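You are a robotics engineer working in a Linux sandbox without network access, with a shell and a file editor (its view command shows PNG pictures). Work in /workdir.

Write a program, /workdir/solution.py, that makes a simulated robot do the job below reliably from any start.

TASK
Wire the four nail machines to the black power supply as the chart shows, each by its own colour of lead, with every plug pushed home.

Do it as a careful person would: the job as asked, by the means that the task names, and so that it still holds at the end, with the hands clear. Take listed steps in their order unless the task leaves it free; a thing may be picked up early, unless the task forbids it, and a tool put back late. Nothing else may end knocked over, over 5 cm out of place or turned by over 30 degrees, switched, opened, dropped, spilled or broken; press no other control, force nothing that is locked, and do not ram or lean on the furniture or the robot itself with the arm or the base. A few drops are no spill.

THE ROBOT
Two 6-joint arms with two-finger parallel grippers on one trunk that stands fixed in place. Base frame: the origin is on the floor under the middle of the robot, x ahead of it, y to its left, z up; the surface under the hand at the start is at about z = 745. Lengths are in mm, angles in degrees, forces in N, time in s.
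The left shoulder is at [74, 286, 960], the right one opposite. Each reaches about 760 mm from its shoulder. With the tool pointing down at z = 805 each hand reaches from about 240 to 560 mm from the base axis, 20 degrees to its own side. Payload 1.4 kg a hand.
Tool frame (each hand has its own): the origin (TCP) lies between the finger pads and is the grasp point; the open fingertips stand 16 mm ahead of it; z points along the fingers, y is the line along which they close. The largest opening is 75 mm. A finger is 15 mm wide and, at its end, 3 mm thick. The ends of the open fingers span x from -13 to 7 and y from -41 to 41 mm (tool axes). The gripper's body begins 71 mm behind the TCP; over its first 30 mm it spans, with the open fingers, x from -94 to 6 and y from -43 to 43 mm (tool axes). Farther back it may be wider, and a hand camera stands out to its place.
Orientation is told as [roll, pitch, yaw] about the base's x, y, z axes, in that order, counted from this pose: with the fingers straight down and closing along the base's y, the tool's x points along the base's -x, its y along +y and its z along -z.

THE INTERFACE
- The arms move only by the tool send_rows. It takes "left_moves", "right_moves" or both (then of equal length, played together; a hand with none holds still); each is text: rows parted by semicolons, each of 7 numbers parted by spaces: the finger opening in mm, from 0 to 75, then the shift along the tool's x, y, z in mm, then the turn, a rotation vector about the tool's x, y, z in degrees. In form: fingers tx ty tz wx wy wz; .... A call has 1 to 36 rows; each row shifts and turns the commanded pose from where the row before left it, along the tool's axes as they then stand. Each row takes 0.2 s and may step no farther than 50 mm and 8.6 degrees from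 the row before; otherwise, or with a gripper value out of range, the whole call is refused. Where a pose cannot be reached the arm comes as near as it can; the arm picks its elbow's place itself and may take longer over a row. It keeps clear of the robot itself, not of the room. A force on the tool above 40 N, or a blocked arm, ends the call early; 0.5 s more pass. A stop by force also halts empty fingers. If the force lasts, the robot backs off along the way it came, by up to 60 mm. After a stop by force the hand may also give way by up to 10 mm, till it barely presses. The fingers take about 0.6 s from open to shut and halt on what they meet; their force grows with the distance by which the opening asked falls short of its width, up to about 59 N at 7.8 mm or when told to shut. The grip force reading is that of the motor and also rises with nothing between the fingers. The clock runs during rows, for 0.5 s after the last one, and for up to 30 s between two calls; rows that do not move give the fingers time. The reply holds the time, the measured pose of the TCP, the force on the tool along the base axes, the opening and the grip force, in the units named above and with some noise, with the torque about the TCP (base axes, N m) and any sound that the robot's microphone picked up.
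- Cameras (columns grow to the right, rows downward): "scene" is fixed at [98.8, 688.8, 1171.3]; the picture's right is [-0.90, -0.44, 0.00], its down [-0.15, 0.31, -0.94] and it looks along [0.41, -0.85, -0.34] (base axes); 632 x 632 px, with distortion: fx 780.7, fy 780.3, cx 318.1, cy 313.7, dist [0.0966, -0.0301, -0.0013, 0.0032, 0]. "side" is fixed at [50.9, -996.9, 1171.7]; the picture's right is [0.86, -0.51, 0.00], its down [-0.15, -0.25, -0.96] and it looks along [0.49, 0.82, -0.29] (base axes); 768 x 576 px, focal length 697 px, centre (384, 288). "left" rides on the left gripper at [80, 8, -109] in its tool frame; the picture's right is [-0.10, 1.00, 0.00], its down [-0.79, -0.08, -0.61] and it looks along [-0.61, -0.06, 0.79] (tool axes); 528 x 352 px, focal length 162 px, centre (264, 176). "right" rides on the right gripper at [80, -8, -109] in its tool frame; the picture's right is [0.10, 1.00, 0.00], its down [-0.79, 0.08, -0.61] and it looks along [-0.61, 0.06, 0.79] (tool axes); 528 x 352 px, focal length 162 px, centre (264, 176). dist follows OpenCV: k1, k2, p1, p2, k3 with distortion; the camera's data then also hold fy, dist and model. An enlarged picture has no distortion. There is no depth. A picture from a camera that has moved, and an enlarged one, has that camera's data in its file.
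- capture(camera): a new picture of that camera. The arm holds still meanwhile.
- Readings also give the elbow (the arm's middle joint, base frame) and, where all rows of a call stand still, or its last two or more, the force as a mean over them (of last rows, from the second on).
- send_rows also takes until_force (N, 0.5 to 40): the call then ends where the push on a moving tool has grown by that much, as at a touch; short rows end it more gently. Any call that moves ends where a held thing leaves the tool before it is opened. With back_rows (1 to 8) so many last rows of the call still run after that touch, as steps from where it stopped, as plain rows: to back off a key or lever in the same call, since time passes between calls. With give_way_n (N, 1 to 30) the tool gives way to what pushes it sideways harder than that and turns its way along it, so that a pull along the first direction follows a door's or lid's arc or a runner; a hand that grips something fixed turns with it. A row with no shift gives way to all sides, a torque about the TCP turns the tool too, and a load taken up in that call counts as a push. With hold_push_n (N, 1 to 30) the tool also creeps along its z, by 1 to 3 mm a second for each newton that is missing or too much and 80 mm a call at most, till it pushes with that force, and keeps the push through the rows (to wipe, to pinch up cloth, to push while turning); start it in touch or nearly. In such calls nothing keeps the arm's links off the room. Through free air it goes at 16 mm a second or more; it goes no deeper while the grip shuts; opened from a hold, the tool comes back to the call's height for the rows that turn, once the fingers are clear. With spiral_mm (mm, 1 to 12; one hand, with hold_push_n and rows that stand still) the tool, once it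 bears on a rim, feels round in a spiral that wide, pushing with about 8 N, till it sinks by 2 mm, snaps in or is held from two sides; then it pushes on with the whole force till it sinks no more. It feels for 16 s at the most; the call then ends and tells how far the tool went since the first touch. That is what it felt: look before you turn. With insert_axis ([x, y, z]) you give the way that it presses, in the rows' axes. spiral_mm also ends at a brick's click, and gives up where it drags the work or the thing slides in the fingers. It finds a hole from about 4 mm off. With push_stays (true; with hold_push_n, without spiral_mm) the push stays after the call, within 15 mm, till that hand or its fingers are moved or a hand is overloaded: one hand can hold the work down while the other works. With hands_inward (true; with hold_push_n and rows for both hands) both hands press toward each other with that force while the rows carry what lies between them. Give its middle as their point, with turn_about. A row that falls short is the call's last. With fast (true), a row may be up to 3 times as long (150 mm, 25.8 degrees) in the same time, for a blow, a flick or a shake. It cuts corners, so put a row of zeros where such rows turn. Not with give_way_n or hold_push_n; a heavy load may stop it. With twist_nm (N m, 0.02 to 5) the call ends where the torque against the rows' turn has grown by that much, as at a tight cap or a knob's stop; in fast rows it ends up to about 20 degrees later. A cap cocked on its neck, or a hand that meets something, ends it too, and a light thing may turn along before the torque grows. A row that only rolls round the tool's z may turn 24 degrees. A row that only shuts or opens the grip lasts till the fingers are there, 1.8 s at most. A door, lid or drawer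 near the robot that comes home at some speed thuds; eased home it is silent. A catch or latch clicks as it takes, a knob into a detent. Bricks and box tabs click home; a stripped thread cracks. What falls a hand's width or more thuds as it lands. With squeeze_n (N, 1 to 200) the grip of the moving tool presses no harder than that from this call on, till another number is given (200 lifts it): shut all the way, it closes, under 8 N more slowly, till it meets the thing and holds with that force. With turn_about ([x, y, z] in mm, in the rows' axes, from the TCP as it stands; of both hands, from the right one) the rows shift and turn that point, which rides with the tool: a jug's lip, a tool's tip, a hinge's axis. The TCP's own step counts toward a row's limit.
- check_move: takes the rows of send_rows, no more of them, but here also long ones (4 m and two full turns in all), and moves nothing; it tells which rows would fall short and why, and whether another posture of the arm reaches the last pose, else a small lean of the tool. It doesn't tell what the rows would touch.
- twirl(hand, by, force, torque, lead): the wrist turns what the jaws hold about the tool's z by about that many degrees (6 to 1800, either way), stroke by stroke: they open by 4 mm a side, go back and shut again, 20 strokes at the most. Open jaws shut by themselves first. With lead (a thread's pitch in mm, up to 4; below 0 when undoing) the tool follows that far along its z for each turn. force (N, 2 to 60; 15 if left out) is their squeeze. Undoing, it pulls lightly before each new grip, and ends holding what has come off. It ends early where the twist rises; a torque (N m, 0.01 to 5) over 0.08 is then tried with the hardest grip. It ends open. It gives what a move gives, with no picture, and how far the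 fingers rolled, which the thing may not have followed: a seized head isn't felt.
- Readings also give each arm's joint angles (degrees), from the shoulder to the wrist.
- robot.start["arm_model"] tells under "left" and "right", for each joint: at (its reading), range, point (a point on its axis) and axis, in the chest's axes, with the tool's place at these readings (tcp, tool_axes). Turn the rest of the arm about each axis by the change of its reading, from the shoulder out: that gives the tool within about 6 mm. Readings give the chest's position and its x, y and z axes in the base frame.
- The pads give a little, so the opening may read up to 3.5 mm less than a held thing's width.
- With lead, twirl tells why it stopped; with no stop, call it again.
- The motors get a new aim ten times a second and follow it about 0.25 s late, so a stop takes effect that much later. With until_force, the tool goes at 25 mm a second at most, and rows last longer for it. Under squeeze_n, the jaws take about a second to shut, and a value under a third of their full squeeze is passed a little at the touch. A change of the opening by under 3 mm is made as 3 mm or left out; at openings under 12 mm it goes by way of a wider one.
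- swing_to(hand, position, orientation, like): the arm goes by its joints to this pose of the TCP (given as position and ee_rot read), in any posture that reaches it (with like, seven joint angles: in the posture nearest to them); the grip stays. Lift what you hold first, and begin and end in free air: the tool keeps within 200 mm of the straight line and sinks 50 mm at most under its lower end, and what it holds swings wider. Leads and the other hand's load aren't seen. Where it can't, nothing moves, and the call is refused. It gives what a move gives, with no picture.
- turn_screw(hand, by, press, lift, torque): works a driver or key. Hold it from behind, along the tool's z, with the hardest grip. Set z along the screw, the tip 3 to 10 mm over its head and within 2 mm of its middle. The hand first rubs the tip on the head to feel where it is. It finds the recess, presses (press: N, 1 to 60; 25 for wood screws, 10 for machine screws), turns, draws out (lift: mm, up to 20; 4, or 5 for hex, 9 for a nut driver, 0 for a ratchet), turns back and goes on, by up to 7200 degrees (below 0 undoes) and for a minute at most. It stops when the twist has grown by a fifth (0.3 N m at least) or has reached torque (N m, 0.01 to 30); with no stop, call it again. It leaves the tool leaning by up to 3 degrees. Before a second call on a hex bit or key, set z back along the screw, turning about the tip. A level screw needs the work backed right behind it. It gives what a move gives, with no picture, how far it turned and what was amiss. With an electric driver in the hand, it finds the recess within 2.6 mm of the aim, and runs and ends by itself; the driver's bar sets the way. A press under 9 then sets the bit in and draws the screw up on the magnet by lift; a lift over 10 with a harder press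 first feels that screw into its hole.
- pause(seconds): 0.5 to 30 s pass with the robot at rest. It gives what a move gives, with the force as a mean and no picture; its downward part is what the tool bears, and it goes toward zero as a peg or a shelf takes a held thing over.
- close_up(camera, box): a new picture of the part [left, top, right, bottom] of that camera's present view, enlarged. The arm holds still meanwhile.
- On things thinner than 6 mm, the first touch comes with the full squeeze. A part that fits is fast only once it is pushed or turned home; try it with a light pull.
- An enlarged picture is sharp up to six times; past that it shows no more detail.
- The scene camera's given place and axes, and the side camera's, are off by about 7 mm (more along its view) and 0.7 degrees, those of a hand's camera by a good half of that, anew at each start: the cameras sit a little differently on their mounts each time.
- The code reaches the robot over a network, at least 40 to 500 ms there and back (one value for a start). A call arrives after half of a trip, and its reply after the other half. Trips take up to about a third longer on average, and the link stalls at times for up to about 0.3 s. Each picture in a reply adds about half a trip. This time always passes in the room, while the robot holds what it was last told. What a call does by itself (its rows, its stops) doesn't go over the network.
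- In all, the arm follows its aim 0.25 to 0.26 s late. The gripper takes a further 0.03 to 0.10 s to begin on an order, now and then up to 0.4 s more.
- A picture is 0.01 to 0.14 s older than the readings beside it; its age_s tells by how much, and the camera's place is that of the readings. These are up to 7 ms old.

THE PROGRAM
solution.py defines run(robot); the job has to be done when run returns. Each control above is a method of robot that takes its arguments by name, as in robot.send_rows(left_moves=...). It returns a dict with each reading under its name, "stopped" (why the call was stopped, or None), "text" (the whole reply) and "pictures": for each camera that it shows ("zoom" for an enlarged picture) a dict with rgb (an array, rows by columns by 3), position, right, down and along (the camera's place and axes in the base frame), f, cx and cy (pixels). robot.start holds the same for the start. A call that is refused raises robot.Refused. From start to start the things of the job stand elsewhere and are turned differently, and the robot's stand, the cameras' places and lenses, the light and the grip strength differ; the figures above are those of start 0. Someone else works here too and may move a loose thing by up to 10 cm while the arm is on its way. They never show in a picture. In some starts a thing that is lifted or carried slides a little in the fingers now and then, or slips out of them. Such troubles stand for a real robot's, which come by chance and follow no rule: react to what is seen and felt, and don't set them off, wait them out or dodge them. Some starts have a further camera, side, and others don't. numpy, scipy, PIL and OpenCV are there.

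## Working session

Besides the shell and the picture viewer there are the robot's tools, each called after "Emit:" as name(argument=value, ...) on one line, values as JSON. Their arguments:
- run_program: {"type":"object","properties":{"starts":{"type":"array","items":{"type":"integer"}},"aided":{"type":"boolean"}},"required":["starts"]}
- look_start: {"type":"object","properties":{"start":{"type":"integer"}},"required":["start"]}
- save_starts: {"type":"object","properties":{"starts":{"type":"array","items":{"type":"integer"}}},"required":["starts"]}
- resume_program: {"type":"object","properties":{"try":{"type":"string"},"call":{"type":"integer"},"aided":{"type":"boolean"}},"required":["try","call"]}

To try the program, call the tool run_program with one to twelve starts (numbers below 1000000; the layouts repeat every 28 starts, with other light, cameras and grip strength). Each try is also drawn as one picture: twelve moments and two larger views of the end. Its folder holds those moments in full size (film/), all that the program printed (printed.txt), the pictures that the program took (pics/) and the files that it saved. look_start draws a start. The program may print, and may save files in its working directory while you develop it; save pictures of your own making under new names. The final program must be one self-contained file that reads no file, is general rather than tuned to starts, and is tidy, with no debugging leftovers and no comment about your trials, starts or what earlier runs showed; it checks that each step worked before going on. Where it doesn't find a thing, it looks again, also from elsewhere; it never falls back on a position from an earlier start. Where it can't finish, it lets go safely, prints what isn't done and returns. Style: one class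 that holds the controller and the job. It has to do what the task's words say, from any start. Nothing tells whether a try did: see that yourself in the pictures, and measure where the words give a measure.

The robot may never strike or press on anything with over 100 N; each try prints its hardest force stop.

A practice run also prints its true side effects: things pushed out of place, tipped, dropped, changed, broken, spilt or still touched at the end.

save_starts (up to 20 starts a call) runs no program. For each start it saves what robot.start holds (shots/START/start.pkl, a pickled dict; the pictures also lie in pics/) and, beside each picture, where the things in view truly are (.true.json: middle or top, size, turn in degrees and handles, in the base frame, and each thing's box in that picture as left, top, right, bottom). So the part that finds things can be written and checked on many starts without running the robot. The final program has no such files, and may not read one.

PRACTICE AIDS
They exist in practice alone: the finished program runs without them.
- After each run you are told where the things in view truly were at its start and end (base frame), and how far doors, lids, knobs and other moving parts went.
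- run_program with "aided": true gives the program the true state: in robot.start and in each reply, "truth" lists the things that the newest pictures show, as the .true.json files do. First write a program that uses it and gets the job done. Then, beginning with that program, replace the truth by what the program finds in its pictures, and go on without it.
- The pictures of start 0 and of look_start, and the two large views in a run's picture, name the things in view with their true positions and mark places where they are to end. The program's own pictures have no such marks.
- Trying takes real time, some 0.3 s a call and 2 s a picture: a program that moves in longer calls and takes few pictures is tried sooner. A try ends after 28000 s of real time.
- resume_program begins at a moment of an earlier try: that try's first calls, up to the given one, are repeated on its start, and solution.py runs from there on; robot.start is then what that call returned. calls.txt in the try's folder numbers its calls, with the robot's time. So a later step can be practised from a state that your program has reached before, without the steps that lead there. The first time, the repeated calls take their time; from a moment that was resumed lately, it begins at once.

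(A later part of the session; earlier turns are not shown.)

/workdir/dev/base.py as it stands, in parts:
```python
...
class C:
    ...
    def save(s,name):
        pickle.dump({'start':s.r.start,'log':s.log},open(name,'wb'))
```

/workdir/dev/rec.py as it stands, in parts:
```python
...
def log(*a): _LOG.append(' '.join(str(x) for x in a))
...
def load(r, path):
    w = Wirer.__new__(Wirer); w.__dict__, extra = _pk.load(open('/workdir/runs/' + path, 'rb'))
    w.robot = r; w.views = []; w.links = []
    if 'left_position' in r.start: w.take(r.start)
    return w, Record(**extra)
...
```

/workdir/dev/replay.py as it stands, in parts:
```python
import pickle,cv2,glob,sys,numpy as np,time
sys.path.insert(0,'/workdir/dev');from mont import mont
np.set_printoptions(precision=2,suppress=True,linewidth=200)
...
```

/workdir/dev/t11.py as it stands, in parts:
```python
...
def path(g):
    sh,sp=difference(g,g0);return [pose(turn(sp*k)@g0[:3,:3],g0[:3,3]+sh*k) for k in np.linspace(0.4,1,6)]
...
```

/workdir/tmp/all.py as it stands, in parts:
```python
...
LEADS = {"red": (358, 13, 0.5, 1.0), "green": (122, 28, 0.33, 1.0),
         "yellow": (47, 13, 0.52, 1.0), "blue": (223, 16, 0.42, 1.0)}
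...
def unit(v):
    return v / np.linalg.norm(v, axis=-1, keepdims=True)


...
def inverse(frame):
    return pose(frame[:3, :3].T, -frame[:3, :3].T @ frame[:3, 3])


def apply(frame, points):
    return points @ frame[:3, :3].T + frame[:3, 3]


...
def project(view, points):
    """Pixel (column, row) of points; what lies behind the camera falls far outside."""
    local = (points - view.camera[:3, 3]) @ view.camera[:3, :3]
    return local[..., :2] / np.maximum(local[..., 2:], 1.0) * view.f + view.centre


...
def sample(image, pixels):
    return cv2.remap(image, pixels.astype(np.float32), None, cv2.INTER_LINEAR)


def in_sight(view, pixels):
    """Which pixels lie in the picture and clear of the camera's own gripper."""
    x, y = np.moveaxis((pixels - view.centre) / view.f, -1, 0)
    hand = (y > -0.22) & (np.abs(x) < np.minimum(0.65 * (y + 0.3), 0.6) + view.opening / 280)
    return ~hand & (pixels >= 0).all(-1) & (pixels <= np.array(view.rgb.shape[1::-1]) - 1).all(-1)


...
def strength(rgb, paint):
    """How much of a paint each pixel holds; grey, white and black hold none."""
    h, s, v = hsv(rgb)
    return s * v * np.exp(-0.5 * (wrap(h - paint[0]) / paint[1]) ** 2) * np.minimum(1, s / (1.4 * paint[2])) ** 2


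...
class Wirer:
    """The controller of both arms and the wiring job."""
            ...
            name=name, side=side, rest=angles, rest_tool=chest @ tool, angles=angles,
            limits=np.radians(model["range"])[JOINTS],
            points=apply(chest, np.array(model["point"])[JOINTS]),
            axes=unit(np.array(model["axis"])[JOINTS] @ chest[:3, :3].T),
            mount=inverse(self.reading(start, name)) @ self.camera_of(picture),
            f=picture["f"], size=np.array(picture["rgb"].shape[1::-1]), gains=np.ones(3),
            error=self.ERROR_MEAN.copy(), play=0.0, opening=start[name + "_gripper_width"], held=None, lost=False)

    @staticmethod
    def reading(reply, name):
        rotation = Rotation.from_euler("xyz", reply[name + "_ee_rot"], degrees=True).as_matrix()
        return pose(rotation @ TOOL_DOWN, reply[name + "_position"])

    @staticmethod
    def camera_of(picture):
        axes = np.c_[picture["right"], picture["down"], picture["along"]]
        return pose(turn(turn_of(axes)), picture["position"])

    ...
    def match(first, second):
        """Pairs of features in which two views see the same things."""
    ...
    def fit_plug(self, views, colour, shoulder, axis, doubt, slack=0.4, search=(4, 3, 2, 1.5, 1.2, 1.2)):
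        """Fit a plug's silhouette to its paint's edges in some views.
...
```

```bash
cd /workdir && export OMP_NUM_THREADS=1 OPENBLAS_NUM_THREADS=1 && cat > /tmp/e1.py <<'E'
import sys;sys.path.insert(0,'/workdir/dev');from ed import *
sub('30_plugs','''    @staticmethod
    def middle(plug):''','''    def place_plug(self, views, first, plug):
        """A plug's true height and pitch, from where other views show what the first took to lie flat."""
        eye = first.camera[:3, 3]
        rays = plug.shoulder - np.outer([0, 28], plug.axis) - eye
        heights = np.array([(a, b) for a, b in product(range(3, 40, 2), range(5, 58, 3)) if -12 < b - a < 24])
        ends = eye + rays * ((heights - eye[2]) / rays[:, 2])[..., None]
        middles, axes = ends.mean(1)[:, None], unit(ends[:, 0] - ends[:, 1])[:, None]
        along, across = np.array(list(product((-13, -7, 0, 7, 13), (-5, 0, 5)))).T[..., None]
        others = [view for view in views
                  if view is not first and in_sight(view, project(view, middles + 25 * axes * [[-1], [1]])).all()]
        if not others:
            return plug
        scores = -heights.mean(1) / 400
        for view in others:
            points = middles + along * axes + across * unit(np.cross(axes, middles - view.camera[:3, 3]))
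            paint = strength(sample(view.rgb, project(view, points)), LEADS[plug.colour])
            scores = scores + np.minimum(1, paint / 0.25).mean(1) / len(others)
        middle, axis = middles[scores.argmax(), 0], axes[scores.argmax(), 0]
        placed = self.fit_plug([first] + others, plug.colour, middle + 14 * axis, axis, (3, 3, 3, 8, 8), 0.7,
                               (2.5, 2, 1.5, 1.2))
        return placed if placed.scores[0] > 0.8 * plug.scores[0] and placed.scores[1:].max() > 0.5 else plug

    @staticmethod
    def middle(plug):''')
E
python3 /tmp/e1.py && cat > dev/t20.py <<'E'
from replay import *
R=[];t0=time.time()
for f in sorted(glob.glob('tmp/sc_021*.pkl')):
    for n,d,vs,found,T in pickle.load(open(f,'rb')):
        w=Wirer.__new__(Wirer);w.__dict__=d;done=[]
        found=sorted(found,key=lambda e:-(e[1].scores[0]-.6*unit(w.middle(e[1])-vs[e[0]].camera[:3,3])[2]))
        for i,p in found:
            if any(np.linalg.norm(np.cross(m-vs[i].camera[:3,3],unit(w.middle(p)-vs[i].camera[:3,3])))<12 for m in done): continue
            q=w.place_plug(vs,vs[i],p);done.append(w.middle(q))
            m=apply(inverse(w.level),w.middle(q));c=[t for t in T if t['name'].startswith(p.colour)]
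            t=min(c,key=lambda t:np.linalg.norm(t['centre']-m))
            R.append((int(f[16:-4]),n,p.scores[0],q is not p,len(q.scores),q.scores[0],q.scores[1:].max() if q is not p else 0,np.linalg.norm((t['centre']-m)[:2]),w.middle(q)[2],t['centre'][2]-745,np.degrees(np.arcsin(q.axis[2])),t['tilt']-90))
R=np.array(R);np.save('tmp/t20.npy',R);print(len(R),(time.time()-t0)/len(R))
ok=R[:,3]>0;flat=ok&(R[:,9]<7)&(R[:,7]<25)
print('flat z',np.percentile(R[flat,8],[1,10,50,90,99]),'pitch',np.percentile(R[flat,10],[1,10,50,90,99]),'true',np.percentile(R[flat,11],[1,10,50,90,99]))
s=ok&(R[:,9]>31);print('seated',s.sum(),np.percentile(R[s,8],[0,1,10,50,90,99]),'not placed',(~ok&(R[:,9]>31)).sum())
print('raised');print(np.unique(R[ok&(R[:,9]>=8)&(R[:,9]<31)][:,[0,8,9,10,11]].round(),axis=0).astype(int).tolist())
print('unplaced');print(R[~ok&(R[:,9]<=31)][:,[0,1,2,7,9,11]].round(2).tolist())
E
timeout 550 python3 dev/t20.py
```

```text
3647 0.02875365451292891
flat z [ 2.05  3.89  5.58  7.49 13.24] pitch [-18.48  -3.71   3.86  12.    27.47] true [0. 0. 0. 0. 0.]
seated 989 [ 3.37 10.78 16.69 32.78 34.74 36.28] not placed 1574
raised
[[13, 6, 9, -15, -12], [13, 10, 10, 3, -3], [13, 11, 10, -24, -18], [13, 11, 10, -24, -17], [13, 13, 11, -50, -21], [14, 7, 8, -16, -9], [15, 6, 8, -6, -6], [15, 7, 10, 7, -3], [17, 11, 8, -48, -9], [18, 6, 8, -7, -7], [18, 7, 15, -15, 13], [18, 9, 11, -22, -22], [18, 9, 11, -21, -22], [18, 9, 11, -20, -22], [18, 10, 12, -26, -25], [18, 10, 12, -25, -25], [18, 10, 12, -24, -25], [18, 10, 16, -4, 9], [18, 11, 12, -30, -25], [18, 11, 12, -24, -25], [18, 13, 12, -23, -25], [18, 15, 15, 17, 13], [18, 15, 16, 9, 9], [18, 16, 15, -58, -37], [18, 16, 15, -57, -37], [18, 16, 15, -56, -37], [18, 16, 15, -50, -37], [18, 17, 15, -56, -37], [18, 25, 15, 31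, -37], [18, 26, 15, 31, -37], [19, 8, 8, -10, -6], [19, 8, 8, 2, -5], [21, 8, 8, -10, -7], [22, 6, 8, -9, -8], [22, 6, 8, -6, -5], [22, 7, 12, -1, -25], [22, 9, 10, -18, -16], [22, 9, 11, -23, -22], [22, 9, 11, -22, -24], [22, 9, 11, -21, -22], [22, 10, 11, -27, -24], [22, 10, 11, -21, -22], [22, 10, 11, -20, -22], [22, 10, 12, -28, -25], [22, 10, 12, -27, -25], [22, 11, 11, -18, -24], [22, 11, 12, -25, -25], [22, 14, 16, 7, 1], [22, 16, 12, -6, -25], [22, 21, 12, 16, -25], [22, 23, 12, 20, -25], [23, 5, 8, -10, -6], [24, 7, 8, -3, -6], [24, 8, 9, -12, -10], [24, 9, 8, -14, -6]]
unplaced
[[13.0, 84.0, 0.99, 14.05, 6.0, 0.0], [13.0, 84.0, 0.91, 17.01, 6.0, 0.0], [13.0, 84.0, 0.81, 11.62, 6.0, 0.0], [13.0, 84.0, 0.85, 474.54, 6.0, 0.0], [13.0, 84.0, 0.77, 568.2, 6.0, 0.0], [13.0, 150.0, 0.99, 13.84, 6.0, 0.0], [13.0, 150.0, 0.86, 12.13, 6.0, 0.0], [13.0, 150.0, 0.89, 19.78, 6.0, 0.0], [13.0, 150.0, 0.9, 18.04, 6.0, 0.0], [13.0, 150.0, 0.91, 472.96, 6.0, 0.0], [13.0, 150.0, 0.6, 19.99, 6.0, 0.0], [13.0, 150.0, 0.76, 565.58, 6.0, 0.0], [13.0, 150.0, 0.58, 488.54, 6.0, 0.0], [13.0, 150.0, 0.49, 85.64, 6.0, 0.0], [13.0, 213.0, 0.93, 13.57, 6.0, 0.0], [13.0, 213.0, 0.88, 11.87, 6.0, 0.0], [13.0, 213.0, 0.9, 471.39, 6.0, 0.0], [13.0, 213.0, 0.9, 566.2, 6.0, 0.0], [13.0, 213.0, 0.59, 557.38, 6.0, 0.0], [13.0, 213.0, 0.48, 90.15, 6.0, 0.0], [13.0, 260.0, 0.91, 14.11, 6.0, 0.0], [13.0, 260.0, 0.91, 18.27, 6.0, 0.0], [13.0, 260.0, 0.86, 20.1, 6.0, 0.0], [13.0, 260.0, 0.84, 554.63, 6.0, 0.0], [13.0, 308.0, 0.46, 119.9, 6.0, 0.0], [13.0, 356.0, 0.46, 130.96, 6.0, 0.0], [13.0, 388.0, 0.8, 413.75, 6.0, 0.0], [13.0, 388.0, 0.49, 120.37, 6.0, 0.0], [13.0, 425.0, 0.88, 414.55, 6.0, 0.0], [13.0, 425.0, 0.48, 120.12, 6.0, 0.0], [13.0, 425.0, 0.46, 94.85, 6.0, 0.0], [13.0, 477.0, 0.56, 230.7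, 6.0, 0.0], [13.0, 477.0, 0.61, 35.81, 6.0, 0.0], [13.0, 477.0, 0.46, 89.02, 6.0, 0.0], [13.0, 519.0, 0.56, 20.94, 11.0, -21.0], [13.0, 519.0, 0.61, 71.95, 6.0, 0.0], [13.0, 519.0, 0.55, 85.68, 6.0, 0.0], [13.0, 531.0, 0.81, 13.21, 11.0, -21.0], [13.0, 531.0, 0.71, 47.25, 6.0, 0.0], [13.0, 531.0, 0.56, 64.79, 6.0, 0.0], [13.0, 531.0, 0.57, 92.24, 6.0, 0.0], [13.0, 531.0, 0.46, 17.37, 11.0, -21.0], [13.0, 618.0, 0.54, 31.45, 10.0, -18.0], [13.0, 661.0, 0.83, 328.18, 9.0, -12.0], [13.0, 661.0, 0.57, 104.51, 9.0, -12.0], [13.0, 661.0, 0.47, 96.9, 9.0, -12.0], [13.0, 684.0, 0.52, 107.15, 6.0, 0.0], [13.0, 728.0, 0.78, 17.28, 6.0, 0.0], [13.0, 728.0, 0.77, 242.59, 6.0, 0.0], [13.0, 763.0, 0.9, 13.97, 6.0, 0.0], [13.0, 763.0, 0.92, 309.59, 6.0, 0.0], [14.0, 84.0, 0.97, 11.1, 6.0, 0.0], [14.0, 84.0, 0.95, 8.82, 6.0, 0.0], [14.0, 84.0, 0.79, 466.17, 6.0, 0.0], [14.0, 84.0, 0.72, 550.74, 6.0, 0.0], [14.0, 84.0, 0.58, 539.9, 6.0, 0.0], [14.0, 84.0, 0.48, 506.0, 6.0, 0.0], [14.0, 137.0, 0.94, 10.87, 6.0, 0.0], [14.0, 137.0, 0.78, 442.19, 6.0, 0.0], [14.0, 137.0, 0.7, 523.19, 6.0, 0.0], [14.0, 137.0, 0.61, 512.23, 6.0, 0.0], [14.0, 186.0, 0.5, 92.38, 6.0, 0.0], [14.0, 233.0, 0.55, 87.88, 6.0, 0.0], [14.0, 338.0, 0.61, 184.22, 6.0, 0.0], [14.0, 374.0, 0.5, 100.81, 6.0, 0.0], [14.0, 425.0, 0.45, 87.32, 6.0, 0.0], [14.0, 463.0, 0.51, 71.18, 6.0, 0.0], [15.0, 81.0, 0.99, 18.02, 6.0, -1.0], [15.0, 81.0, 0.89, 17.07, 6.0, 0.0], [15.0, 81.0, 0.81, 14.02, 6.0, 0.0], [15.0, 81.0, 0.9, 420.45, 6.0, 0.0], [15.0, 81.0, 0.72, 465.13, 6.0, 0.0], [15.0, 81.0, 0.73, 547.54, 6.0, 0.0], [15.0, 81.0, 0.54, 53.03, 6.0, 0.0], [15.0, 81.0, 0.48, 56.77, 6.0, -1.0], [15.0, 81.0, 0.47, 460.41, 6.0, 0.0], [15.0, 134.0, 0.87, 14.21, 6.0, 0.0], [15.0, 134.0, 0.75, 473.31, 8.0, -6.0], [15.0, 134.0, 0.82, 557.34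, 6.0, 0.0], [15.0, 134.0, 0.47, 18.8, 8.0, -6.0], [15.0, 185.0, 0.88, 8.75, 6.0, 0.0], [15.0, 185.0, 0.88, 416.71, 6.0, 0.0], [15.0, 185.0, 0.73, 471.56, 7.0, -2.0], [15.0, 185.0, 0.46, 80.4, 6.0, 0.0], [15.0, 185.0, 0.5, 159.44, 6.0, 0.0], [15.0, 185.0, 0.64, 548.55, 6.0, 0.0], [15.0, 185.0, 0.59, 460.75, 6.0, 0.0], [15.0, 219.0, 0.62, 81.42, 6.0, 0.0], [15.0, 219.0, 0.71, 476.5, 7.0, -2.0], [15.0, 219.0, 0.6, 52.27, 6.0, 0.0], [15.0, 271.0, 0.74, 473.4, 7.0, -2.0], [15.0, 271.0, 0.51, 159.22, 6.0, 0.0], [15.0, 271.0, 0.52, 56.66, 6.0, 0.0], [15.0, 271.0, 0.46, 18.9, 7.0, -2.0], [15.0, 323.0, 0.87, 467.05, 7.0, -2.0], [15.0, 323.0, 0.55, 161.43, 6.0, 0.0], [15.0, 323.0, 0.68, 55.79, 6.0, 0.0], [15.0, 323.0, 0.47, 11.51, 6.0, 0.0], [15.0, 323.0, 0.51, 18.93, 7.0, -2.0], [15.0, 361.0, 0.57, 77.88, 6.0, 0.0], [15.0, 361.0, 0.76, 464.24, 7.0, -2.0], [15.0, 403.0, 0.88, 464.65, 7.0, -2.0], [15.0, 403.0, 0.53, 163.38, 6.0, 0.0], [15.0, 403.0, 0.54, 62.21, 6.0, 0.0], [15.0, 403.0, 0.45, 18.32, 7.0, -2.0], [15.0, 440.0, 0.65, 474.21, 7.0, -2.0], [15.0, 440.0, 0.51, 162.13, 6.0, 0.0], [15.0, 440.0, 0.55, 54.32, 6.0, 0.0], [15.0, 440.0, 0.49, 19.81, 7.0, -2.0], [15.0, 494.0, 0.69, 94.44, 6.0, 0.0], [15.0, 494.0, 0.81, 463.76, 7.0, -2.0], [15.0, 494.0, 0.68, 127.18, 6.0, 0.0], [15.0, 494.0, 0.72, 56.88, 6.0, 0.0], [15.0, 494.0, 0.52, 161.44, 6.0, 0.0], [15.0, 494.0, 0.51, 18.65, 7.0, -2.0], [15.0, 531.0, 0.97, 14.79, 10.0, -2.0], [15.0, 531.0, 0.57, 453.57, 6.0, 0.0], [15.0, 563.0, 0.79, 405.94, 7.0, -2.0], [15.0, 607.0, 0.83, 14.56, 9.0, -10.0], [15.0, 607.0, 0.46, 108.19, 9.0, -10.0], [16.0, 81.0, 0.89, 14.49, 6.0, 0.0], [16.0, 81.0, 0.91, 15.2, 6.0, 0.0], [16.0, 81.0, 0.86, 15.65, 6.0, 0.0], [16.0, 81.0, 0.77, 12.72, 6.0, 0.0], [16.0, 81.0, 0.91, 433.33, 6.0, 0.0], [16.0, 81.0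, 0.77, 583.17, 6.0, 0.0], [16.0, 81.0, 0.72, 479.84, 6.0, 0.0], [16.0, 81.0, 0.62, 251.81, 6.0, 0.0], [16.0, 81.0, 0.6, 230.97, 6.0, 0.0], [16.0, 81.0, 0.6, 543.61, 6.0, 0.0], [16.0, 81.0, 0.57, 496.92, 6.0, 0.0], [16.0, 81.0, 0.59, 558.8, 6.0, 0.0], [16.0, 81.0, 0.53, 503.28, 6.0, 0.0], [16.0, 81.0, 0.51, 516.58, 6.0, 0.0], [16.0, 128.0, 0.96, 14.82, 6.0, 0.0], [16.0, 128.0, 0.82, 15.45, 6.0, 0.0], [16.0, 128.0, 0.81, 12.72, 6.0, 0.0], [16.0, 128.0, 0.87, 441.12, 6.0, 0.0], [16.0, 128.0, 0.72, 477.69, 6.0, 0.0], [16.0, 128.0, 0.74, 581.28, 6.0, 0.0], [16.0, 128.0, 0.52, 213.13, 6.0, 0.0], [16.0, 128.0, 0.67, 548.34, 6.0, 0.0], [16.0, 128.0, 0.55, 495.45, 6.0, 0.0], [16.0, 128.0, 0.54, 520.75, 6.0, 0.0], [16.0, 128.0, 0.48, 95.24, 6.0, 0.0], [16.0, 181.0, 0.92, 14.54, 6.0, 0.0], [16.0, 181.0, 0.91, 396.66, 6.0, 0.0], [16.0, 181.0, 0.67, 12.97, 6.0, 0.0], [16.0, 181.0, 0.79, 478.08, 6.0, 0.0], [16.0, 181.0, 0.61, 498.33, 6.0, 0.0], [16.0, 181.0, 0.57, 562.05, 6.0, 0.0], [16.0, 181.0, 0.56, 584.41, 6.0, 0.0], [16.0, 181.0, 0.52, 529.39, 6.0, 0.0], [16.0, 228.0, 0.89, 13.34, 6.0, 0.0], [16.0, 228.0, 0.95, 405.5, 6.0, 0.0], [16.0, 277.0, 0.92, 397.34, 6.0, 0.0], [16.0, 277.0, 0.49, 19.05, 6.0, 0.0], [16.0, 474.0, 0.83, 13.74, 6.0, 0.0], [17.0, 81.0, 0.99, 15.34, 6.0, 0.0], [17.0, 81.0, 0.95, 16.64, 6.0, 0.0], [17.0, 81.0, 0.97, 16.75, 6.0, 0.0], [17.0, 81.0, 0.82, 17.31, 6.0, 0.0], [17.0, 81.0, 0.84, 513.97, 6.0, 0.0], [17.0, 81.0, 0.74, 621.98, 6.0, 0.0], [17.0, 81.0, 0.61, 590.51, 6.0, 0.0], [17.0, 81.0, 0.57, 534.03, 6.0, 0.0], [17.0, 81.0, 0.58, 569.19, 6.0, 0.0], [17.0, 128.0, 0.92, 17.52, 6.0, 0.0], [17.0, 128.0, 0.74, 515.71, 6.0, 0.0], [17.0, 128.0, 0.71, 619.77, 6.0, 0.0], [17.0, 128.0, 0.64, 547.43, 6.0, 0.0], [17.0, 128.0, 0.59, 568.42, 6.0, 0.0], [17.0, 128.0, 0.57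, 592.37, 6.0, 0.0], [17.0, 128.0, 0.48, 536.92, 6.0, 0.0], [17.0, 181.0, 0.97, 15.76, 6.0, 0.0], [17.0, 181.0, 0.74, 515.38, 6.0, 0.0], [17.0, 181.0, 0.72, 620.61, 6.0, 0.0], [17.0, 181.0, 0.61, 569.35, 6.0, 0.0], [17.0, 181.0, 0.62, 591.44, 6.0, 0.0], [17.0, 181.0, 0.58, 534.15, 6.0, 0.0], [17.0, 181.0, 0.61, 607.34, 6.0, 0.0], [17.0, 181.0, 0.55, 526.18, 6.0, 0.0], [17.0, 231.0, 0.81, 17.0, 6.0, 0.0], [17.0, 231.0, 0.69, 552.66, 6.0, 0.0], [17.0, 231.0, 0.59, 611.31, 6.0, 0.0], [17.0, 282.0, 0.88, 16.24, 6.0, 0.0], [17.0, 282.0, 0.8, 412.46, 6.0, 0.0], [17.0, 326.0, 0.88, 13.95, 6.0, 0.0], [17.0, 326.0, 0.48, 124.41, 6.0, 0.0], [17.0, 411.0, 0.83, 17.51, 6.0, 0.0], [18.0, 84.0, 0.91, 22.9, 7.0, -1.0], [18.0, 84.0, 0.89, 22.2, 6.0, 0.0], [18.0, 84.0, 0.78, 19.36, 6.0, 0.0], [18.0, 84.0, 0.88, 465.08, 6.0, 0.0], [18.0, 84.0, 0.55, 33.4, 7.0, -1.0], [18.0, 84.0, 0.58, 216.9, 6.0, 0.0], [18.0, 84.0, 0.63, 444.78, 6.0, 0.0], [18.0, 84.0, 0.66, 523.4, 6.0, 0.0], [18.0, 84.0, 0.57, 474.48, 6.0, 0.0], [18.0, 84.0, 0.51, 457.27, 6.0, 0.0], [18.0, 134.0, 0.94, 22.68, 6.0, 0.0], [18.0, 134.0, 0.96, 21.9, 6.0, 0.0], [18.0, 134.0, 0.73, 17.55, 6.0, 0.0], [18.0, 134.0, 0.77, 464.09, 6.0, 0.0], [18.0, 134.0, 0.79, 439.12, 6.0, 0.0], [18.0, 134.0, 0.72, 521.27, 6.0, 0.0], [18.0, 134.0, 0.63, 466.01, 6.0, 0.0], [18.0, 134.0, 0.51, 51.29, 6.0, 0.0], [18.0, 134.0, 0.53, 511.23, 6.0, 0.0], [18.0, 185.0, 0.87, 23.5, 6.0, 0.0], [18.0, 185.0, 0.84, 17.39, 6.0, 0.0], [18.0, 185.0, 0.85, 456.08, 6.0, 0.0], [18.0, 185.0, 0.93, 438.9, 6.0, 0.0], [18.0, 185.0, 0.8, 532.8, 6.0, 0.0], [18.0, 185.0, 0.49, 71.55, 6.0, 0.0], [18.0, 185.0, 0.54, 500.94, 6.0, 0.0], [18.0, 185.0, 0.47, 456.49, 6.0, 0.0], [18.0, 239.0, 0.96, 23.42, 6.0, 0.0], [18.0, 239.0, 0.8, 21.26, 6.0, 0.0], [18.0, 239.0, 0.83, 456.87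, 6.0, 0.0], [18.0, 239.0, 0.67, 535.05, 6.0, 0.0], [18.0, 239.0, 0.62, 442.3, 6.0, 0.0], [18.0, 239.0, 0.57, 447.78, 6.0, 0.0], [18.0, 239.0, 0.5, 48.21, 6.0, 0.0], [18.0, 280.0, 0.79, 22.9, 6.0, 0.0], [18.0, 280.0, 0.68, 16.84, 8.0, -7.0], [18.0, 280.0, 0.83, 455.93, 6.0, 0.0], [18.0, 280.0, 0.57, 36.07, 8.0, -7.0], [18.0, 280.0, 0.77, 476.54, 8.0, -7.0], [18.0, 280.0, 0.68, 379.5, 8.0, -7.0], [18.0, 280.0, 0.51, 46.69, 6.0, 0.0], [18.0, 280.0, 0.56, 385.54, 8.0, -7.0], [18.0, 280.0, 0.57, 408.62, 8.0, -7.0], [18.0, 280.0, 0.45, 4.4, 8.0, -7.0], [18.0, 280.0, 0.49, 447.91, 8.0, -7.0], [18.0, 311.0, 0.88, 19.09, 8.0, -6.0], [18.0, 311.0, 0.86, 23.32, 6.0, 0.0], [18.0, 311.0, 0.8, 464.05, 6.0, 0.0], [18.0, 311.0, 0.5, 44.78, 8.0, -6.0], [18.0, 311.0, 0.78, 482.71, 8.0, -6.0], [18.0, 311.0, 0.7, 397.52, 8.0, -6.0], [18.0, 311.0, 0.7, 385.04, 8.0, -6.0], [18.0, 340.0, 0.95, 23.56, 6.0, 0.0], [18.0, 340.0, 0.87, 18.5, 8.0, -5.0], [18.0, 340.0, 0.8, 20.25, 6.0, 0.0], [18.0, 340.0, 0.82, 456.25, 6.0, 0.0], [18.0, 340.0, 0.74, 385.0, 8.0, -5.0], [18.0, 340.0, 0.74, 485.98, 8.0, -5.0], [18.0, 340.0, 0.68, 399.68, 8.0, -5.0], [18.0, 378.0, 0.91, 23.39, 6.0, 0.0], [18.0, 378.0, 0.91, 453.17, 6.0, 0.0], [18.0, 378.0, 0.79, 352.81, 7.0, -4.0], [18.0, 378.0, 0.79, 435.83, 7.0, -4.0], [18.0, 378.0, 0.63, 362.22, 7.0, -4.0], [18.0, 378.0, 0.61, 379.5, 7.0, -4.0], [18.0, 378.0, 0.5, 49.22, 6.0, 0.0], [18.0, 425.0, 0.95, 23.24, 6.0, 0.0], [18.0, 425.0, 0.66, 463.67, 6.0, 0.0], [18.0, 476.0, 0.74, 19.19, 7.0, -2.0], [18.0, 546.0, 0.67, 279.41, 16.0, 9.0], [18.0, 546.0, 0.64, 293.15, 16.0, 9.0], [18.0, 546.0, 0.56, 63.24, 16.0, 9.0], [18.0, 609.0, 0.82, 308.12, 15.0, 13.0], [18.0, 609.0, 0.53, 167.62, 15.0, 13.0], [18.0, 609.0, 0.47, 65.67, 15.0, 13.0], [18.0, 644.0, 0.68, 276.49, 8.0, -7.0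], [18.0, 644.0, 0.66, 172.03, 8.0, -7.0], [18.0, 644.0, 0.52, 84.73, 8.0, -7.0], [18.0, 644.0, 0.55, 100.73, 8.0, -7.0], [18.0, 644.0, 0.48, 61.04, 8.0, -7.0], [18.0, 735.0, 0.99, 22.86, 7.0, -2.0], [18.0, 1183.0, 0.89, 19.01, 12.0, -25.0], [18.0, 1197.0, 0.88, 19.0, 12.0, -25.0], [18.0, 1211.0, 0.9, 19.0, 12.0, -25.0], [19.0, 81.0, 0.92, 7.18, 6.0, 0.0], [19.0, 81.0, 0.96, 7.16, 6.0, 0.0], [19.0, 81.0, 0.91, 428.86, 6.0, 0.0], [19.0, 81.0, 0.72, 622.1, 6.0, 0.0], [19.0, 81.0, 0.64, 512.34, 6.0, 0.0], [19.0, 81.0, 0.6, 569.28, 6.0, 0.0], [19.0, 81.0, 0.58, 543.45, 6.0, 0.0], [19.0, 81.0, 0.57, 343.14, 6.0, 0.0], [19.0, 81.0, 0.53, 293.65, 6.0, 0.0], [19.0, 81.0, 0.55, 592.97, 6.0, 0.0], [19.0, 129.0, 0.96, 6.49, 6.0, 0.0], [19.0, 129.0, 0.91, 6.92, 6.0, 0.0], [19.0, 129.0, 0.87, 421.06, 6.0, 0.0], [19.0, 129.0, 0.89, 506.97, 6.0, 0.0], [19.0, 129.0, 0.62, 304.04, 6.0, 0.0], [19.0, 129.0, 0.55, 217.46, 6.0, 0.0], [19.0, 129.0, 0.63, 591.73, 6.0, 0.0], [19.0, 129.0, 0.59, 535.66, 6.0, 0.0], [19.0, 129.0, 0.61, 622.61, 6.0, 0.0], [19.0, 129.0, 0.56, 343.94, 6.0, 0.0], [19.0, 129.0, 0.57, 546.67, 6.0, 0.0], [19.0, 163.0, 0.93, 7.39, 6.0, 0.0], [19.0, 163.0, 0.87, 6.94, 6.0, 0.0], [19.0, 163.0, 0.84, 421.76, 6.0, 0.0], [19.0, 163.0, 0.73, 509.34, 6.0, 0.0], [19.0, 163.0, 0.61, 301.69, 6.0, 0.0], [19.0, 163.0, 0.61, 593.54, 6.0, 0.0], [19.0, 163.0, 0.59, 552.26, 6.0, 0.0], [19.0, 163.0, 0.59, 566.47, 6.0, 0.0], [19.0, 163.0, 0.6, 623.45, 6.0, 0.0], [19.0, 163.0, 0.54, 344.47, 6.0, 0.0], [19.0, 210.0, 0.96, 6.63, 6.0, 0.0], [19.0, 210.0, 0.89, 6.85, 6.0, 0.0], [19.0, 210.0, 0.83, 421.65, 6.0, 0.0], [19.0, 210.0, 0.75, 511.26, 6.0, 0.0], [19.0, 210.0, 0.68, 548.96, 6.0, 0.0], [19.0, 210.0, 0.67, 595.99, 6.0, 0.0], [19.0, 210.0, 0.64, 527.15, 6.0, 0.0], [19.0, 210.0, 0.61, 580.71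, 6.0, 0.0], [19.0, 210.0, 0.59, 625.23, 6.0, 0.0], [19.0, 210.0, 0.52, 340.15, 6.0, 0.0], [19.0, 264.0, 0.93, 7.59, 6.0, 0.0], [19.0, 264.0, 0.88, 423.2, 6.0, 0.0], [19.0, 264.0, 0.72, 617.81, 6.0, 0.0], [19.0, 264.0, 0.59, 303.26, 6.0, 0.0], [19.0, 264.0, 0.6, 565.08, 6.0, 0.0], [19.0, 264.0, 0.56, 336.29, 6.0, 0.0], [19.0, 264.0, 0.57, 584.75, 6.0, 0.0], [19.0, 317.0, 0.91, 7.5, 6.0, 0.0], [19.0, 317.0, 0.81, 421.03, 6.0, 0.0], [19.0, 317.0, 0.63, 302.76, 6.0, 0.0], [19.0, 317.0, 0.52, 341.76, 6.0, 0.0], [19.0, 317.0, 0.45, 39.45, 6.0, 0.0], [19.0, 380.0, 0.92, 7.07, 6.0, 0.0], [19.0, 380.0, 0.89, 7.29, 6.0, 0.0], [19.0, 380.0, 0.65, 308.96, 6.0, 0.0], [19.0, 380.0, 0.63, 297.66, 6.0, 0.0], [19.0, 380.0, 0.58, 340.66, 6.0, 0.0], [19.0, 432.0, 0.91, 6.98, 6.0, 0.0], [19.0, 432.0, 0.54, 291.97, 6.0, 0.0], [19.0, 432.0, 0.53, 340.19, 6.0, 0.0], [19.0, 466.0, 0.92, 7.77, 6.0, 0.0], [19.0, 466.0, 0.52, 262.33, 6.0, 0.0], [19.0, 466.0, 0.46, 290.97, 6.0, 0.0], [19.0, 496.0, 0.88, 7.58, 6.0, 0.0], [19.0, 532.0, 0.97, 2.85, 8.0, -9.0], [19.0, 586.0, 0.91, 7.99, 6.0, 0.0], [19.0, 633.0, 0.9, 7.27, 7.0, -3.0], [19.0, 700.0, 0.96, 7.33, 8.0, -9.0], [20.0, 84.0, 0.99, 13.19, 6.0, 0.0], [20.0, 84.0, 0.95, 12.63, 6.0, 0.0], [20.0, 84.0, 0.96, 485.91, 6.0, 0.0], [20.0, 84.0, 0.76, 545.27, 6.0, 0.0], [20.0, 84.0, 0.72, 517.61, 6.0, 0.0], [20.0, 84.0, 0.69, 520.15, 6.0, 0.0], [20.0, 84.0, 0.68, 586.49, 6.0, 0.0], [20.0, 84.0, 0.66, 564.69, 6.0, 0.0], [20.0, 84.0, 0.64, 540.24, 6.0, 0.0], [20.0, 133.0, 0.99, 13.33, 6.0, 0.0], [20.0, 133.0, 0.96, 12.93, 6.0, 0.0], [20.0, 133.0, 0.89, 488.75, 6.0, 0.0], [20.0, 133.0, 0.72, 583.64, 6.0, 0.0], [20.0, 133.0, 0.67, 536.09, 6.0, 0.0], [20.0, 133.0, 0.68, 564.42, 6.0, 0.0], [20.0, 133.0, 0.66, 513.46, 6.0, 0.0], [20.0, 133.0, 0.51, 156.75, 6.0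, 0.0], [20.0, 133.0, 0.49, 78.12, 6.0, 0.0], [20.0, 167.0, 0.99, 13.28, 6.0, 0.0], [20.0, 167.0, 0.94, 12.87, 6.0, 0.0], [20.0, 167.0, 0.73, 546.98, 6.0, 0.0], [20.0, 167.0, 0.7, 491.3, 6.0, 0.0], [20.0, 167.0, 0.7, 584.51, 6.0, 0.0], [20.0, 167.0, 0.68, 522.62, 6.0, 0.0], [20.0, 167.0, 0.68, 570.93, 6.0, 0.0], [20.0, 214.0, 0.99, 13.12, 6.0, 0.0], [20.0, 214.0, 0.96, 13.05, 6.0, 0.0], [20.0, 214.0, 0.94, 489.14, 6.0, 0.0], [20.0, 214.0, 0.79, 563.17, 6.0, 0.0], [20.0, 214.0, 0.76, 555.76, 6.0, 0.0], [20.0, 214.0, 0.68, 512.52, 6.0, 0.0], [20.0, 214.0, 0.66, 534.47, 6.0, 0.0], [20.0, 214.0, 0.67, 586.16, 6.0, 0.0], [20.0, 214.0, 0.5, 137.17, 6.0, 0.0], [20.0, 265.0, 1.0, 13.88, 6.0, 0.0], [20.0, 265.0, 0.96, 463.51, 6.0, 0.0], [20.0, 265.0, 0.68, 481.07, 6.0, 0.0], [20.0, 265.0, 0.7, 550.74, 6.0, 0.0], [20.0, 265.0, 0.68, 506.78, 6.0, 0.0], [20.0, 265.0, 0.67, 526.65, 6.0, 0.0], [20.0, 265.0, 0.64, 580.2, 6.0, 0.0], [20.0, 496.0, 0.72, 48.05, 6.0, 0.0], [20.0, 526.0, 0.7, 59.55, 6.0, 0.0], [21.0, 81.0, 0.97, 8.45, 6.0, 0.0], [21.0, 81.0, 0.87, 8.01, 6.0, 0.0], [21.0, 81.0, 0.84, 447.84, 6.0, 0.0], [21.0, 81.0, 0.77, 584.15, 6.0, 0.0], [21.0, 81.0, 0.68, 465.87, 6.0, 0.0], [21.0, 81.0, 0.57, 479.86, 6.0, 0.0], [21.0, 81.0, 0.57, 560.7, 6.0, 0.0], [21.0, 81.0, 0.45, 301.92, 6.0, 0.0], [21.0, 127.0, 0.96, 7.84, 6.0, 0.0], [21.0, 127.0, 0.9, 448.04, 6.0, 0.0], [21.0, 127.0, 0.8, 464.1, 6.0, 0.0], [21.0, 127.0, 0.73, 580.83, 6.0, 0.0], [21.0, 127.0, 0.49, 250.27, 6.0, 0.0], [21.0, 127.0, 0.63, 563.9, 6.0, 0.0], [21.0, 161.0, 0.93, 6.36, 6.0, 0.0], [21.0, 161.0, 0.92, 450.23, 6.0, 0.0], [21.0, 161.0, 0.9, 460.29, 6.0, 0.0], [21.0, 161.0, 0.71, 585.03, 6.0, 0.0], [21.0, 161.0, 0.52, 295.31, 6.0, 0.0], [21.0, 161.0, 0.5, 256.82, 6.0, 0.0], [21.0, 161.0, 0.47, 35.84, 6.0, 0.0],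 [21.0, 212.0, 0.8, 450.55, 6.0, 0.0], [21.0, 212.0, 0.79, 466.31, 6.0, 0.0], [21.0, 212.0, 0.73, 583.11, 6.0, 0.0], [21.0, 212.0, 0.68, 485.52, 6.0, 0.0], [21.0, 212.0, 0.46, 268.5, 6.0, 0.0], [21.0, 264.0, 0.92, 9.36, 6.0, 0.0], [21.0, 264.0, 0.92, 443.16, 6.0, 0.0], [21.0, 264.0, 0.57, 20.63, 6.0, 0.0], [21.0, 319.0, 0.83, 440.81, 6.0, 0.0], [22.0, 81.0, 0.99, 13.96, 6.0, 0.0], [22.0, 81.0, 0.88, 13.02, 6.0, 0.0], [22.0, 81.0, 0.86, 21.06, 6.0, 0.0], [22.0, 81.0, 0.8, 20.42, 7.0, -1.0], [22.0, 81.0, 0.84, 445.54, 6.0, 0.0], [22.0, 81.0, 0.88, 579.16, 6.0, 0.0], [22.0, 81.0, 0.73, 487.43, 6.0, 0.0], [22.0, 81.0, 0.5, 494.61, 6.0, 0.0], [22.0, 123.0, 0.91, 13.73, 6.0, 0.0], [22.0, 123.0, 0.83, 21.14, 6.0, 0.0], [22.0, 123.0, 0.76, 19.65, 7.0, -1.0], [22.0, 123.0, 0.87, 435.48, 6.0, 0.0], [22.0, 123.0, 0.84, 485.17, 6.0, 0.0], [22.0, 123.0, 0.82, 581.07, 6.0, 0.0], [22.0, 123.0, 0.61, 500.8, 6.0, 0.0], [22.0, 172.0, 0.93, 21.85, 6.0, 0.0], [22.0, 172.0, 0.84, 21.24, 7.0, -1.0], [22.0, 172.0, 0.9, 483.37, 6.0, 0.0], [22.0, 172.0, 0.87, 587.17, 6.0, 0.0], [22.0, 221.0, 0.85, 440.59, 6.0, 0.0], [22.0, 221.0, 0.67, 19.03, 6.0, 0.0], [22.0, 221.0, 0.45, 128.35, 6.0, 0.0], [22.0, 256.0, 0.97, 21.77, 6.0, -1.0], [22.0, 256.0, 0.87, 433.92, 6.0, 0.0], [22.0, 306.0, 0.8, 432.2, 6.0, 0.0], [22.0, 306.0, 0.47, 26.58, 6.0, 0.0], [22.0, 306.0, 0.48, 40.5, 6.0, 0.0], [22.0, 350.0, 0.89, 53.44, 6.0, 0.0], [22.0, 350.0, 0.58, 27.53, 6.0, 0.0], [22.0, 350.0, 0.65, 102.81, 6.0, 0.0], [22.0, 350.0, 0.57, 125.64, 6.0, 0.0], [22.0, 350.0, 0.54, 139.54, 6.0, 0.0], [22.0, 362.0, 0.92, 52.96, 6.0, 0.0], [22.0, 362.0, 0.69, 100.04, 6.0, 0.0], [22.0, 362.0, 0.5, 27.37, 6.0, 0.0], [22.0, 362.0, 0.6, 124.7, 6.0, 0.0], [22.0, 402.0, 0.72, 285.57, 12.0, -25.0], [22.0, 402.0, 0.62, 145.75, 12.0, -25.0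], [22.0, 402.0, 0.62, 121.6, 12.0, -25.0], [22.0, 402.0, 0.5, 43.38, 12.0, -25.0], [22.0, 402.0, 0.52, 176.22, 12.0, -25.0], [22.0, 402.0, 0.5, 39.05, 12.0, -25.0], [22.0, 402.0, 0.5, 95.81, 12.0, -25.0], [22.0, 414.0, 0.73, 288.55, 12.0, -25.0], [22.0, 414.0, 0.65, 145.53, 12.0, -25.0], [22.0, 414.0, 0.48, 28.26, 6.0, 0.0], [22.0, 414.0, 0.57, 176.41, 12.0, -25.0], [22.0, 414.0, 0.52, 73.85, 12.0, -25.0], [22.0, 414.0, 0.45, 53.86, 12.0, -25.0], [22.0, 414.0, 0.49, 97.98, 12.0, -25.0], [22.0, 439.0, 0.93, 291.09, 12.0, -25.0], [22.0, 439.0, 0.63, 143.36, 12.0, -25.0], [22.0, 439.0, 0.62, 125.02, 12.0, -25.0], [22.0, 439.0, 0.57, 173.41, 12.0, -25.0], [22.0, 439.0, 0.46, 36.42, 12.0, -25.0], [22.0, 451.0, 0.87, 291.83, 12.0, -25.0], [22.0, 451.0, 0.46, 33.5, 12.0, -25.0], [22.0, 451.0, 0.47, 118.92, 12.0, -25.0], [22.0, 492.0, 0.8, 293.55, 6.0, 0.0], [22.0, 492.0, 0.56, 72.22, 6.0, 0.0], [22.0, 492.0, 0.54, 111.62, 6.0, 0.0], [22.0, 492.0, 0.53, 98.19, 6.0, 0.0], [22.0, 492.0, 0.54, 158.88, 6.0, 0.0], [22.0, 492.0, 0.47, 28.35, 6.0, 0.0], [22.0, 492.0, 0.49, 122.85, 6.0, 0.0], [22.0, 586.0, 0.92, 20.4, 6.0, 0.0], [22.0, 625.0, 0.65, 13.93, 6.0, 0.0], [22.0, 688.0, 0.87, 21.37, 6.0, 0.0], [22.0, 733.0, 0.47, 64.59, 16.0, 1.0], [22.0, 779.0, 0.47, 26.34, 11.0, -22.0], [22.0, 838.0, 0.57, 91.75, 11.0, -24.0], [22.0, 838.0, 0.54, 119.09, 11.0, -24.0], [22.0, 871.0, 0.54, 104.32, 11.0, -24.0], [23.0, 81.0, 0.83, 12.52, 6.0, 0.0], [23.0, 81.0, 0.81, 17.27, 6.0, 0.0], [23.0, 81.0, 0.93, 480.78, 6.0, 0.0], [23.0, 81.0, 0.86, 590.26, 6.0, 0.0], [23.0, 81.0, 0.54, 53.59, 7.0, -3.0], [23.0, 81.0, 0.6, 572.97, 6.0, 0.0], [23.0, 129.0, 0.96, 16.92, 6.0, 0.0], [23.0, 129.0, 0.82, 12.31, 6.0, 0.0], [23.0, 129.0, 0.87, 15.8, 6.0, 0.0], [23.0, 129.0, 0.96, 481.12, 6.0, 0.0], [23.0, 129.0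, 0.91, 590.08, 6.0, 0.0], [23.0, 129.0, 0.67, 10.69, 8.0, -6.0], [23.0, 129.0, 0.46, 131.98, 8.0, -6.0], [23.0, 129.0, 0.53, 64.91, 8.0, -6.0], [23.0, 182.0, 0.75, 11.97, 6.0, 0.0], [23.0, 182.0, 0.91, 483.96, 6.0, 0.0], [23.0, 182.0, 0.52, 87.73, 7.0, -3.0], [23.0, 182.0, 0.49, 68.77, 7.0, -3.0], [23.0, 182.0, 0.71, 592.8, 6.0, 0.0], [23.0, 182.0, 0.63, 494.94, 6.0, 0.0], [23.0, 233.0, 0.89, 588.31, 6.0, 0.0], [23.0, 233.0, 0.51, 86.36, 7.0, -3.0], [23.0, 233.0, 0.46, 126.33, 7.0, -3.0], [23.0, 233.0, 0.55, 60.64, 7.0, -3.0], [23.0, 286.0, 0.51, 86.65, 7.0, -3.0], [23.0, 286.0, 0.55, 125.32, 7.0, -3.0], [23.0, 286.0, 0.63, 60.71, 7.0, -3.0], [23.0, 286.0, 0.47, 16.96, 7.0, -3.0], [23.0, 338.0, 0.49, 65.68, 7.0, -3.0], [23.0, 338.0, 0.49, 86.39, 7.0, -3.0], [23.0, 338.0, 0.54, 124.89, 7.0, -3.0], [23.0, 375.0, 0.52, 86.44, 7.0, -3.0], [23.0, 375.0, 0.58, 60.25, 7.0, -3.0], [23.0, 375.0, 0.47, 16.23, 7.0, -3.0], [23.0, 436.0, 0.57, 88.53, 7.0, -2.0], [23.0, 436.0, 0.7, 16.87, 7.0, -2.0], [23.0, 436.0, 0.49, 128.95, 7.0, -2.0], [23.0, 436.0, 0.6, 53.53, 7.0, -2.0], [23.0, 468.0, 0.64, 79.66, 6.0, 0.0], [23.0, 468.0, 0.59, 165.06, 6.0, 0.0], [23.0, 468.0, 0.55, 146.0, 6.0, 0.0], [23.0, 468.0, 0.58, 97.21, 6.0, 0.0], [23.0, 516.0, 0.97, 44.49, 7.0, -2.0], [23.0, 516.0, 0.83, 90.3, 7.0, -2.0], [23.0, 516.0, 0.78, 67.15, 7.0, -2.0], [23.0, 516.0, 0.68, 124.44, 7.0, -2.0], [23.0, 516.0, 0.65, 159.64, 7.0, -2.0], [23.0, 516.0, 0.63, 9.63, 7.0, -2.0], [23.0, 562.0, 0.49, 182.28, 6.0, 0.0], [24.0, 81.0, 0.91, 5.21, 6.0, 0.0], [24.0, 81.0, 0.9, 3.74, 6.0, 0.0], [24.0, 81.0, 0.74, 441.55, 6.0, 0.0], [24.0, 81.0, 0.83, 596.79, 6.0, 0.0], [24.0, 81.0, 0.6, 474.11, 6.0, 0.0], [24.0, 81.0, 0.57, 570.48, 6.0, 0.0], [24.0, 81.0, 0.51, 553.83, 6.0, 0.0], [24.0, 126.0, 0.93, 5.57, 6.0, 0.0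], [24.0, 126.0, 0.88, 4.07, 6.0, 0.0], [24.0, 126.0, 0.92, 484.2, 6.0, 0.0], [24.0, 126.0, 0.72, 441.91, 6.0, 0.0], [24.0, 126.0, 0.7, 580.18, 6.0, 0.0], [24.0, 126.0, 0.65, 595.75, 6.0, 0.0], [24.0, 126.0, 0.55, 560.65, 6.0, 0.0], [24.0, 126.0, 0.54, 559.07, 6.0, 0.0], [24.0, 126.0, 0.52, 534.75, 6.0, 0.0], [24.0, 126.0, 0.5, 521.09, 6.0, 0.0], [24.0, 177.0, 0.97, 5.33, 6.0, 0.0], [24.0, 177.0, 0.92, 3.58, 6.0, 0.0], [24.0, 177.0, 0.96, 485.22, 6.0, 0.0], [24.0, 177.0, 0.8, 432.14, 6.0, 0.0], [24.0, 177.0, 0.71, 596.62, 6.0, 0.0], [24.0, 177.0, 0.67, 579.63, 6.0, 0.0], [24.0, 177.0, 0.57, 543.91, 6.0, 0.0], [24.0, 177.0, 0.54, 520.1, 6.0, 0.0], [24.0, 177.0, 0.56, 571.19, 6.0, 0.0], [24.0, 177.0, 0.49, 543.98, 6.0, 0.0], [24.0, 228.0, 0.9, 431.47, 6.0, 0.0], [24.0, 228.0, 0.89, 473.56, 6.0, 0.0], [24.0, 228.0, 0.74, 592.14, 6.0, 0.0], [24.0, 228.0, 0.66, 174.03, 6.0, 0.0], [24.0, 228.0, 0.65, 520.87, 6.0, 0.0], [24.0, 228.0, 0.53, 572.46, 6.0, 0.0], [24.0, 228.0, 0.47, 549.77, 6.0, 0.0], [24.0, 228.0, 0.46, 528.68, 6.0, 0.0], [24.0, 269.0, 0.89, 412.19, 6.0, 0.0], [24.0, 269.0, 0.73, 550.52, 6.0, 0.0], [24.0, 269.0, 0.7, 521.17, 6.0, 0.0], [24.0, 269.0, 0.52, 481.59, 6.0, 0.0], [24.0, 269.0, 0.48, 455.64, 6.0, 0.0], [24.0, 269.0, 0.49, 503.52, 6.0, 0.0], [24.0, 320.0, 0.81, 433.56, 6.0, 0.0], [24.0, 354.0, 0.86, 429.3, 8.0, -6.0], [24.0, 410.0, 0.82, 3.75, 6.0, 0.0], [24.0, 449.0, 0.73, 7.79, 6.0, 0.0], [24.0, 657.0, 0.93, 2.64, 6.0, -1.0]]
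```

```bash
cd /workdir && cat > dev/land.py <<'E'
import re,glob,sys,numpy as np
for f in sorted(glob.glob(f'runs/{sys.argv[1]}*/log.txt')):
    L=open(f).read().split('\n');out=[]
    for i,l in enumerate(L):
        m=re.match(r"(\d+) MOVE (\w+) .*'hold': (-\d+).*array\(\[ *(-?\d+)\., *(-?\d+)\..*\), (-?\d+)\)",l)
        if not m or (m[3]=='-13')!=(len(sys.argv)>2): continue
        j=next((j for j in range(i+1,len(L)) if ' MOVE ' in L[j]),len(L));B=L[i+1:j]
        if not any('lifted' in b and float(b.split()[-1])<45 for b in B) or any('STRAIN' in b for b in B): continue
        S=[np.array(b.split()[3:6],float) for b in B if f'seen {m[2]}' in b]
        if not S: continue
        r=np.array([m[4],m[5],m[6]],float);s=min(S,key=lambda s:np.hypot(*(s-r)[:2]));a=np.radians(r[2]);d=s-r
        out.append(f"{m[3]}:({d[0]*np.cos(a)+d[1]*np.sin(a):.0f},{d[1]*np.cos(a)-d[0]*np.sin(a):.0f},{(d[2]+180)%360-180:.0f}°)")
    print(f[9:-8],*out)
E
python3 dev/land.py 021 | cut -c1-250
```

```text
start13 -65:(-5,57,33°) -50:(-21,-20,-92°) -65:(26,-10,63°) -100:(-53,35,163°) -100:(-28,35,48°)
start14
start15 -50:(-17,33,42°) -65:(2,12,-1°) -65:(-30,22,-105°) -50:(4,-17,-9°)
start16 -50:(-21,31,47°) -50:(23,50,39°)
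start17 -50:(14,63,61°)
start18 -120:(-17,-15,-24°) -80:(-2,-15,-17°) -50:(-37,14,-29°) -145:(-75,52,99°) -50:(-13,8,-54°) -50:(0,1,1°) -50:(2,4,-1°)
start19 -145:(-45,-61,-22°) -65:(107,151,57°)
start20
start21 -100:(-2,6,-2°)
start22 -65:(-17,-12,-35°) -100:(-41,56,60°) -50:(-0,1,13°) -50:(-1,1,-13°) -145:(-122,-77,-129°)
start23 -50:(2,4,-1°) -120:(-12,47,25°) -50:(-2,-2,-1°)
start24 -100:(0,27,30°) -50:(-25,30,51°) -50:(-26,41,86°) -65:(-1,-5,-10°)
```

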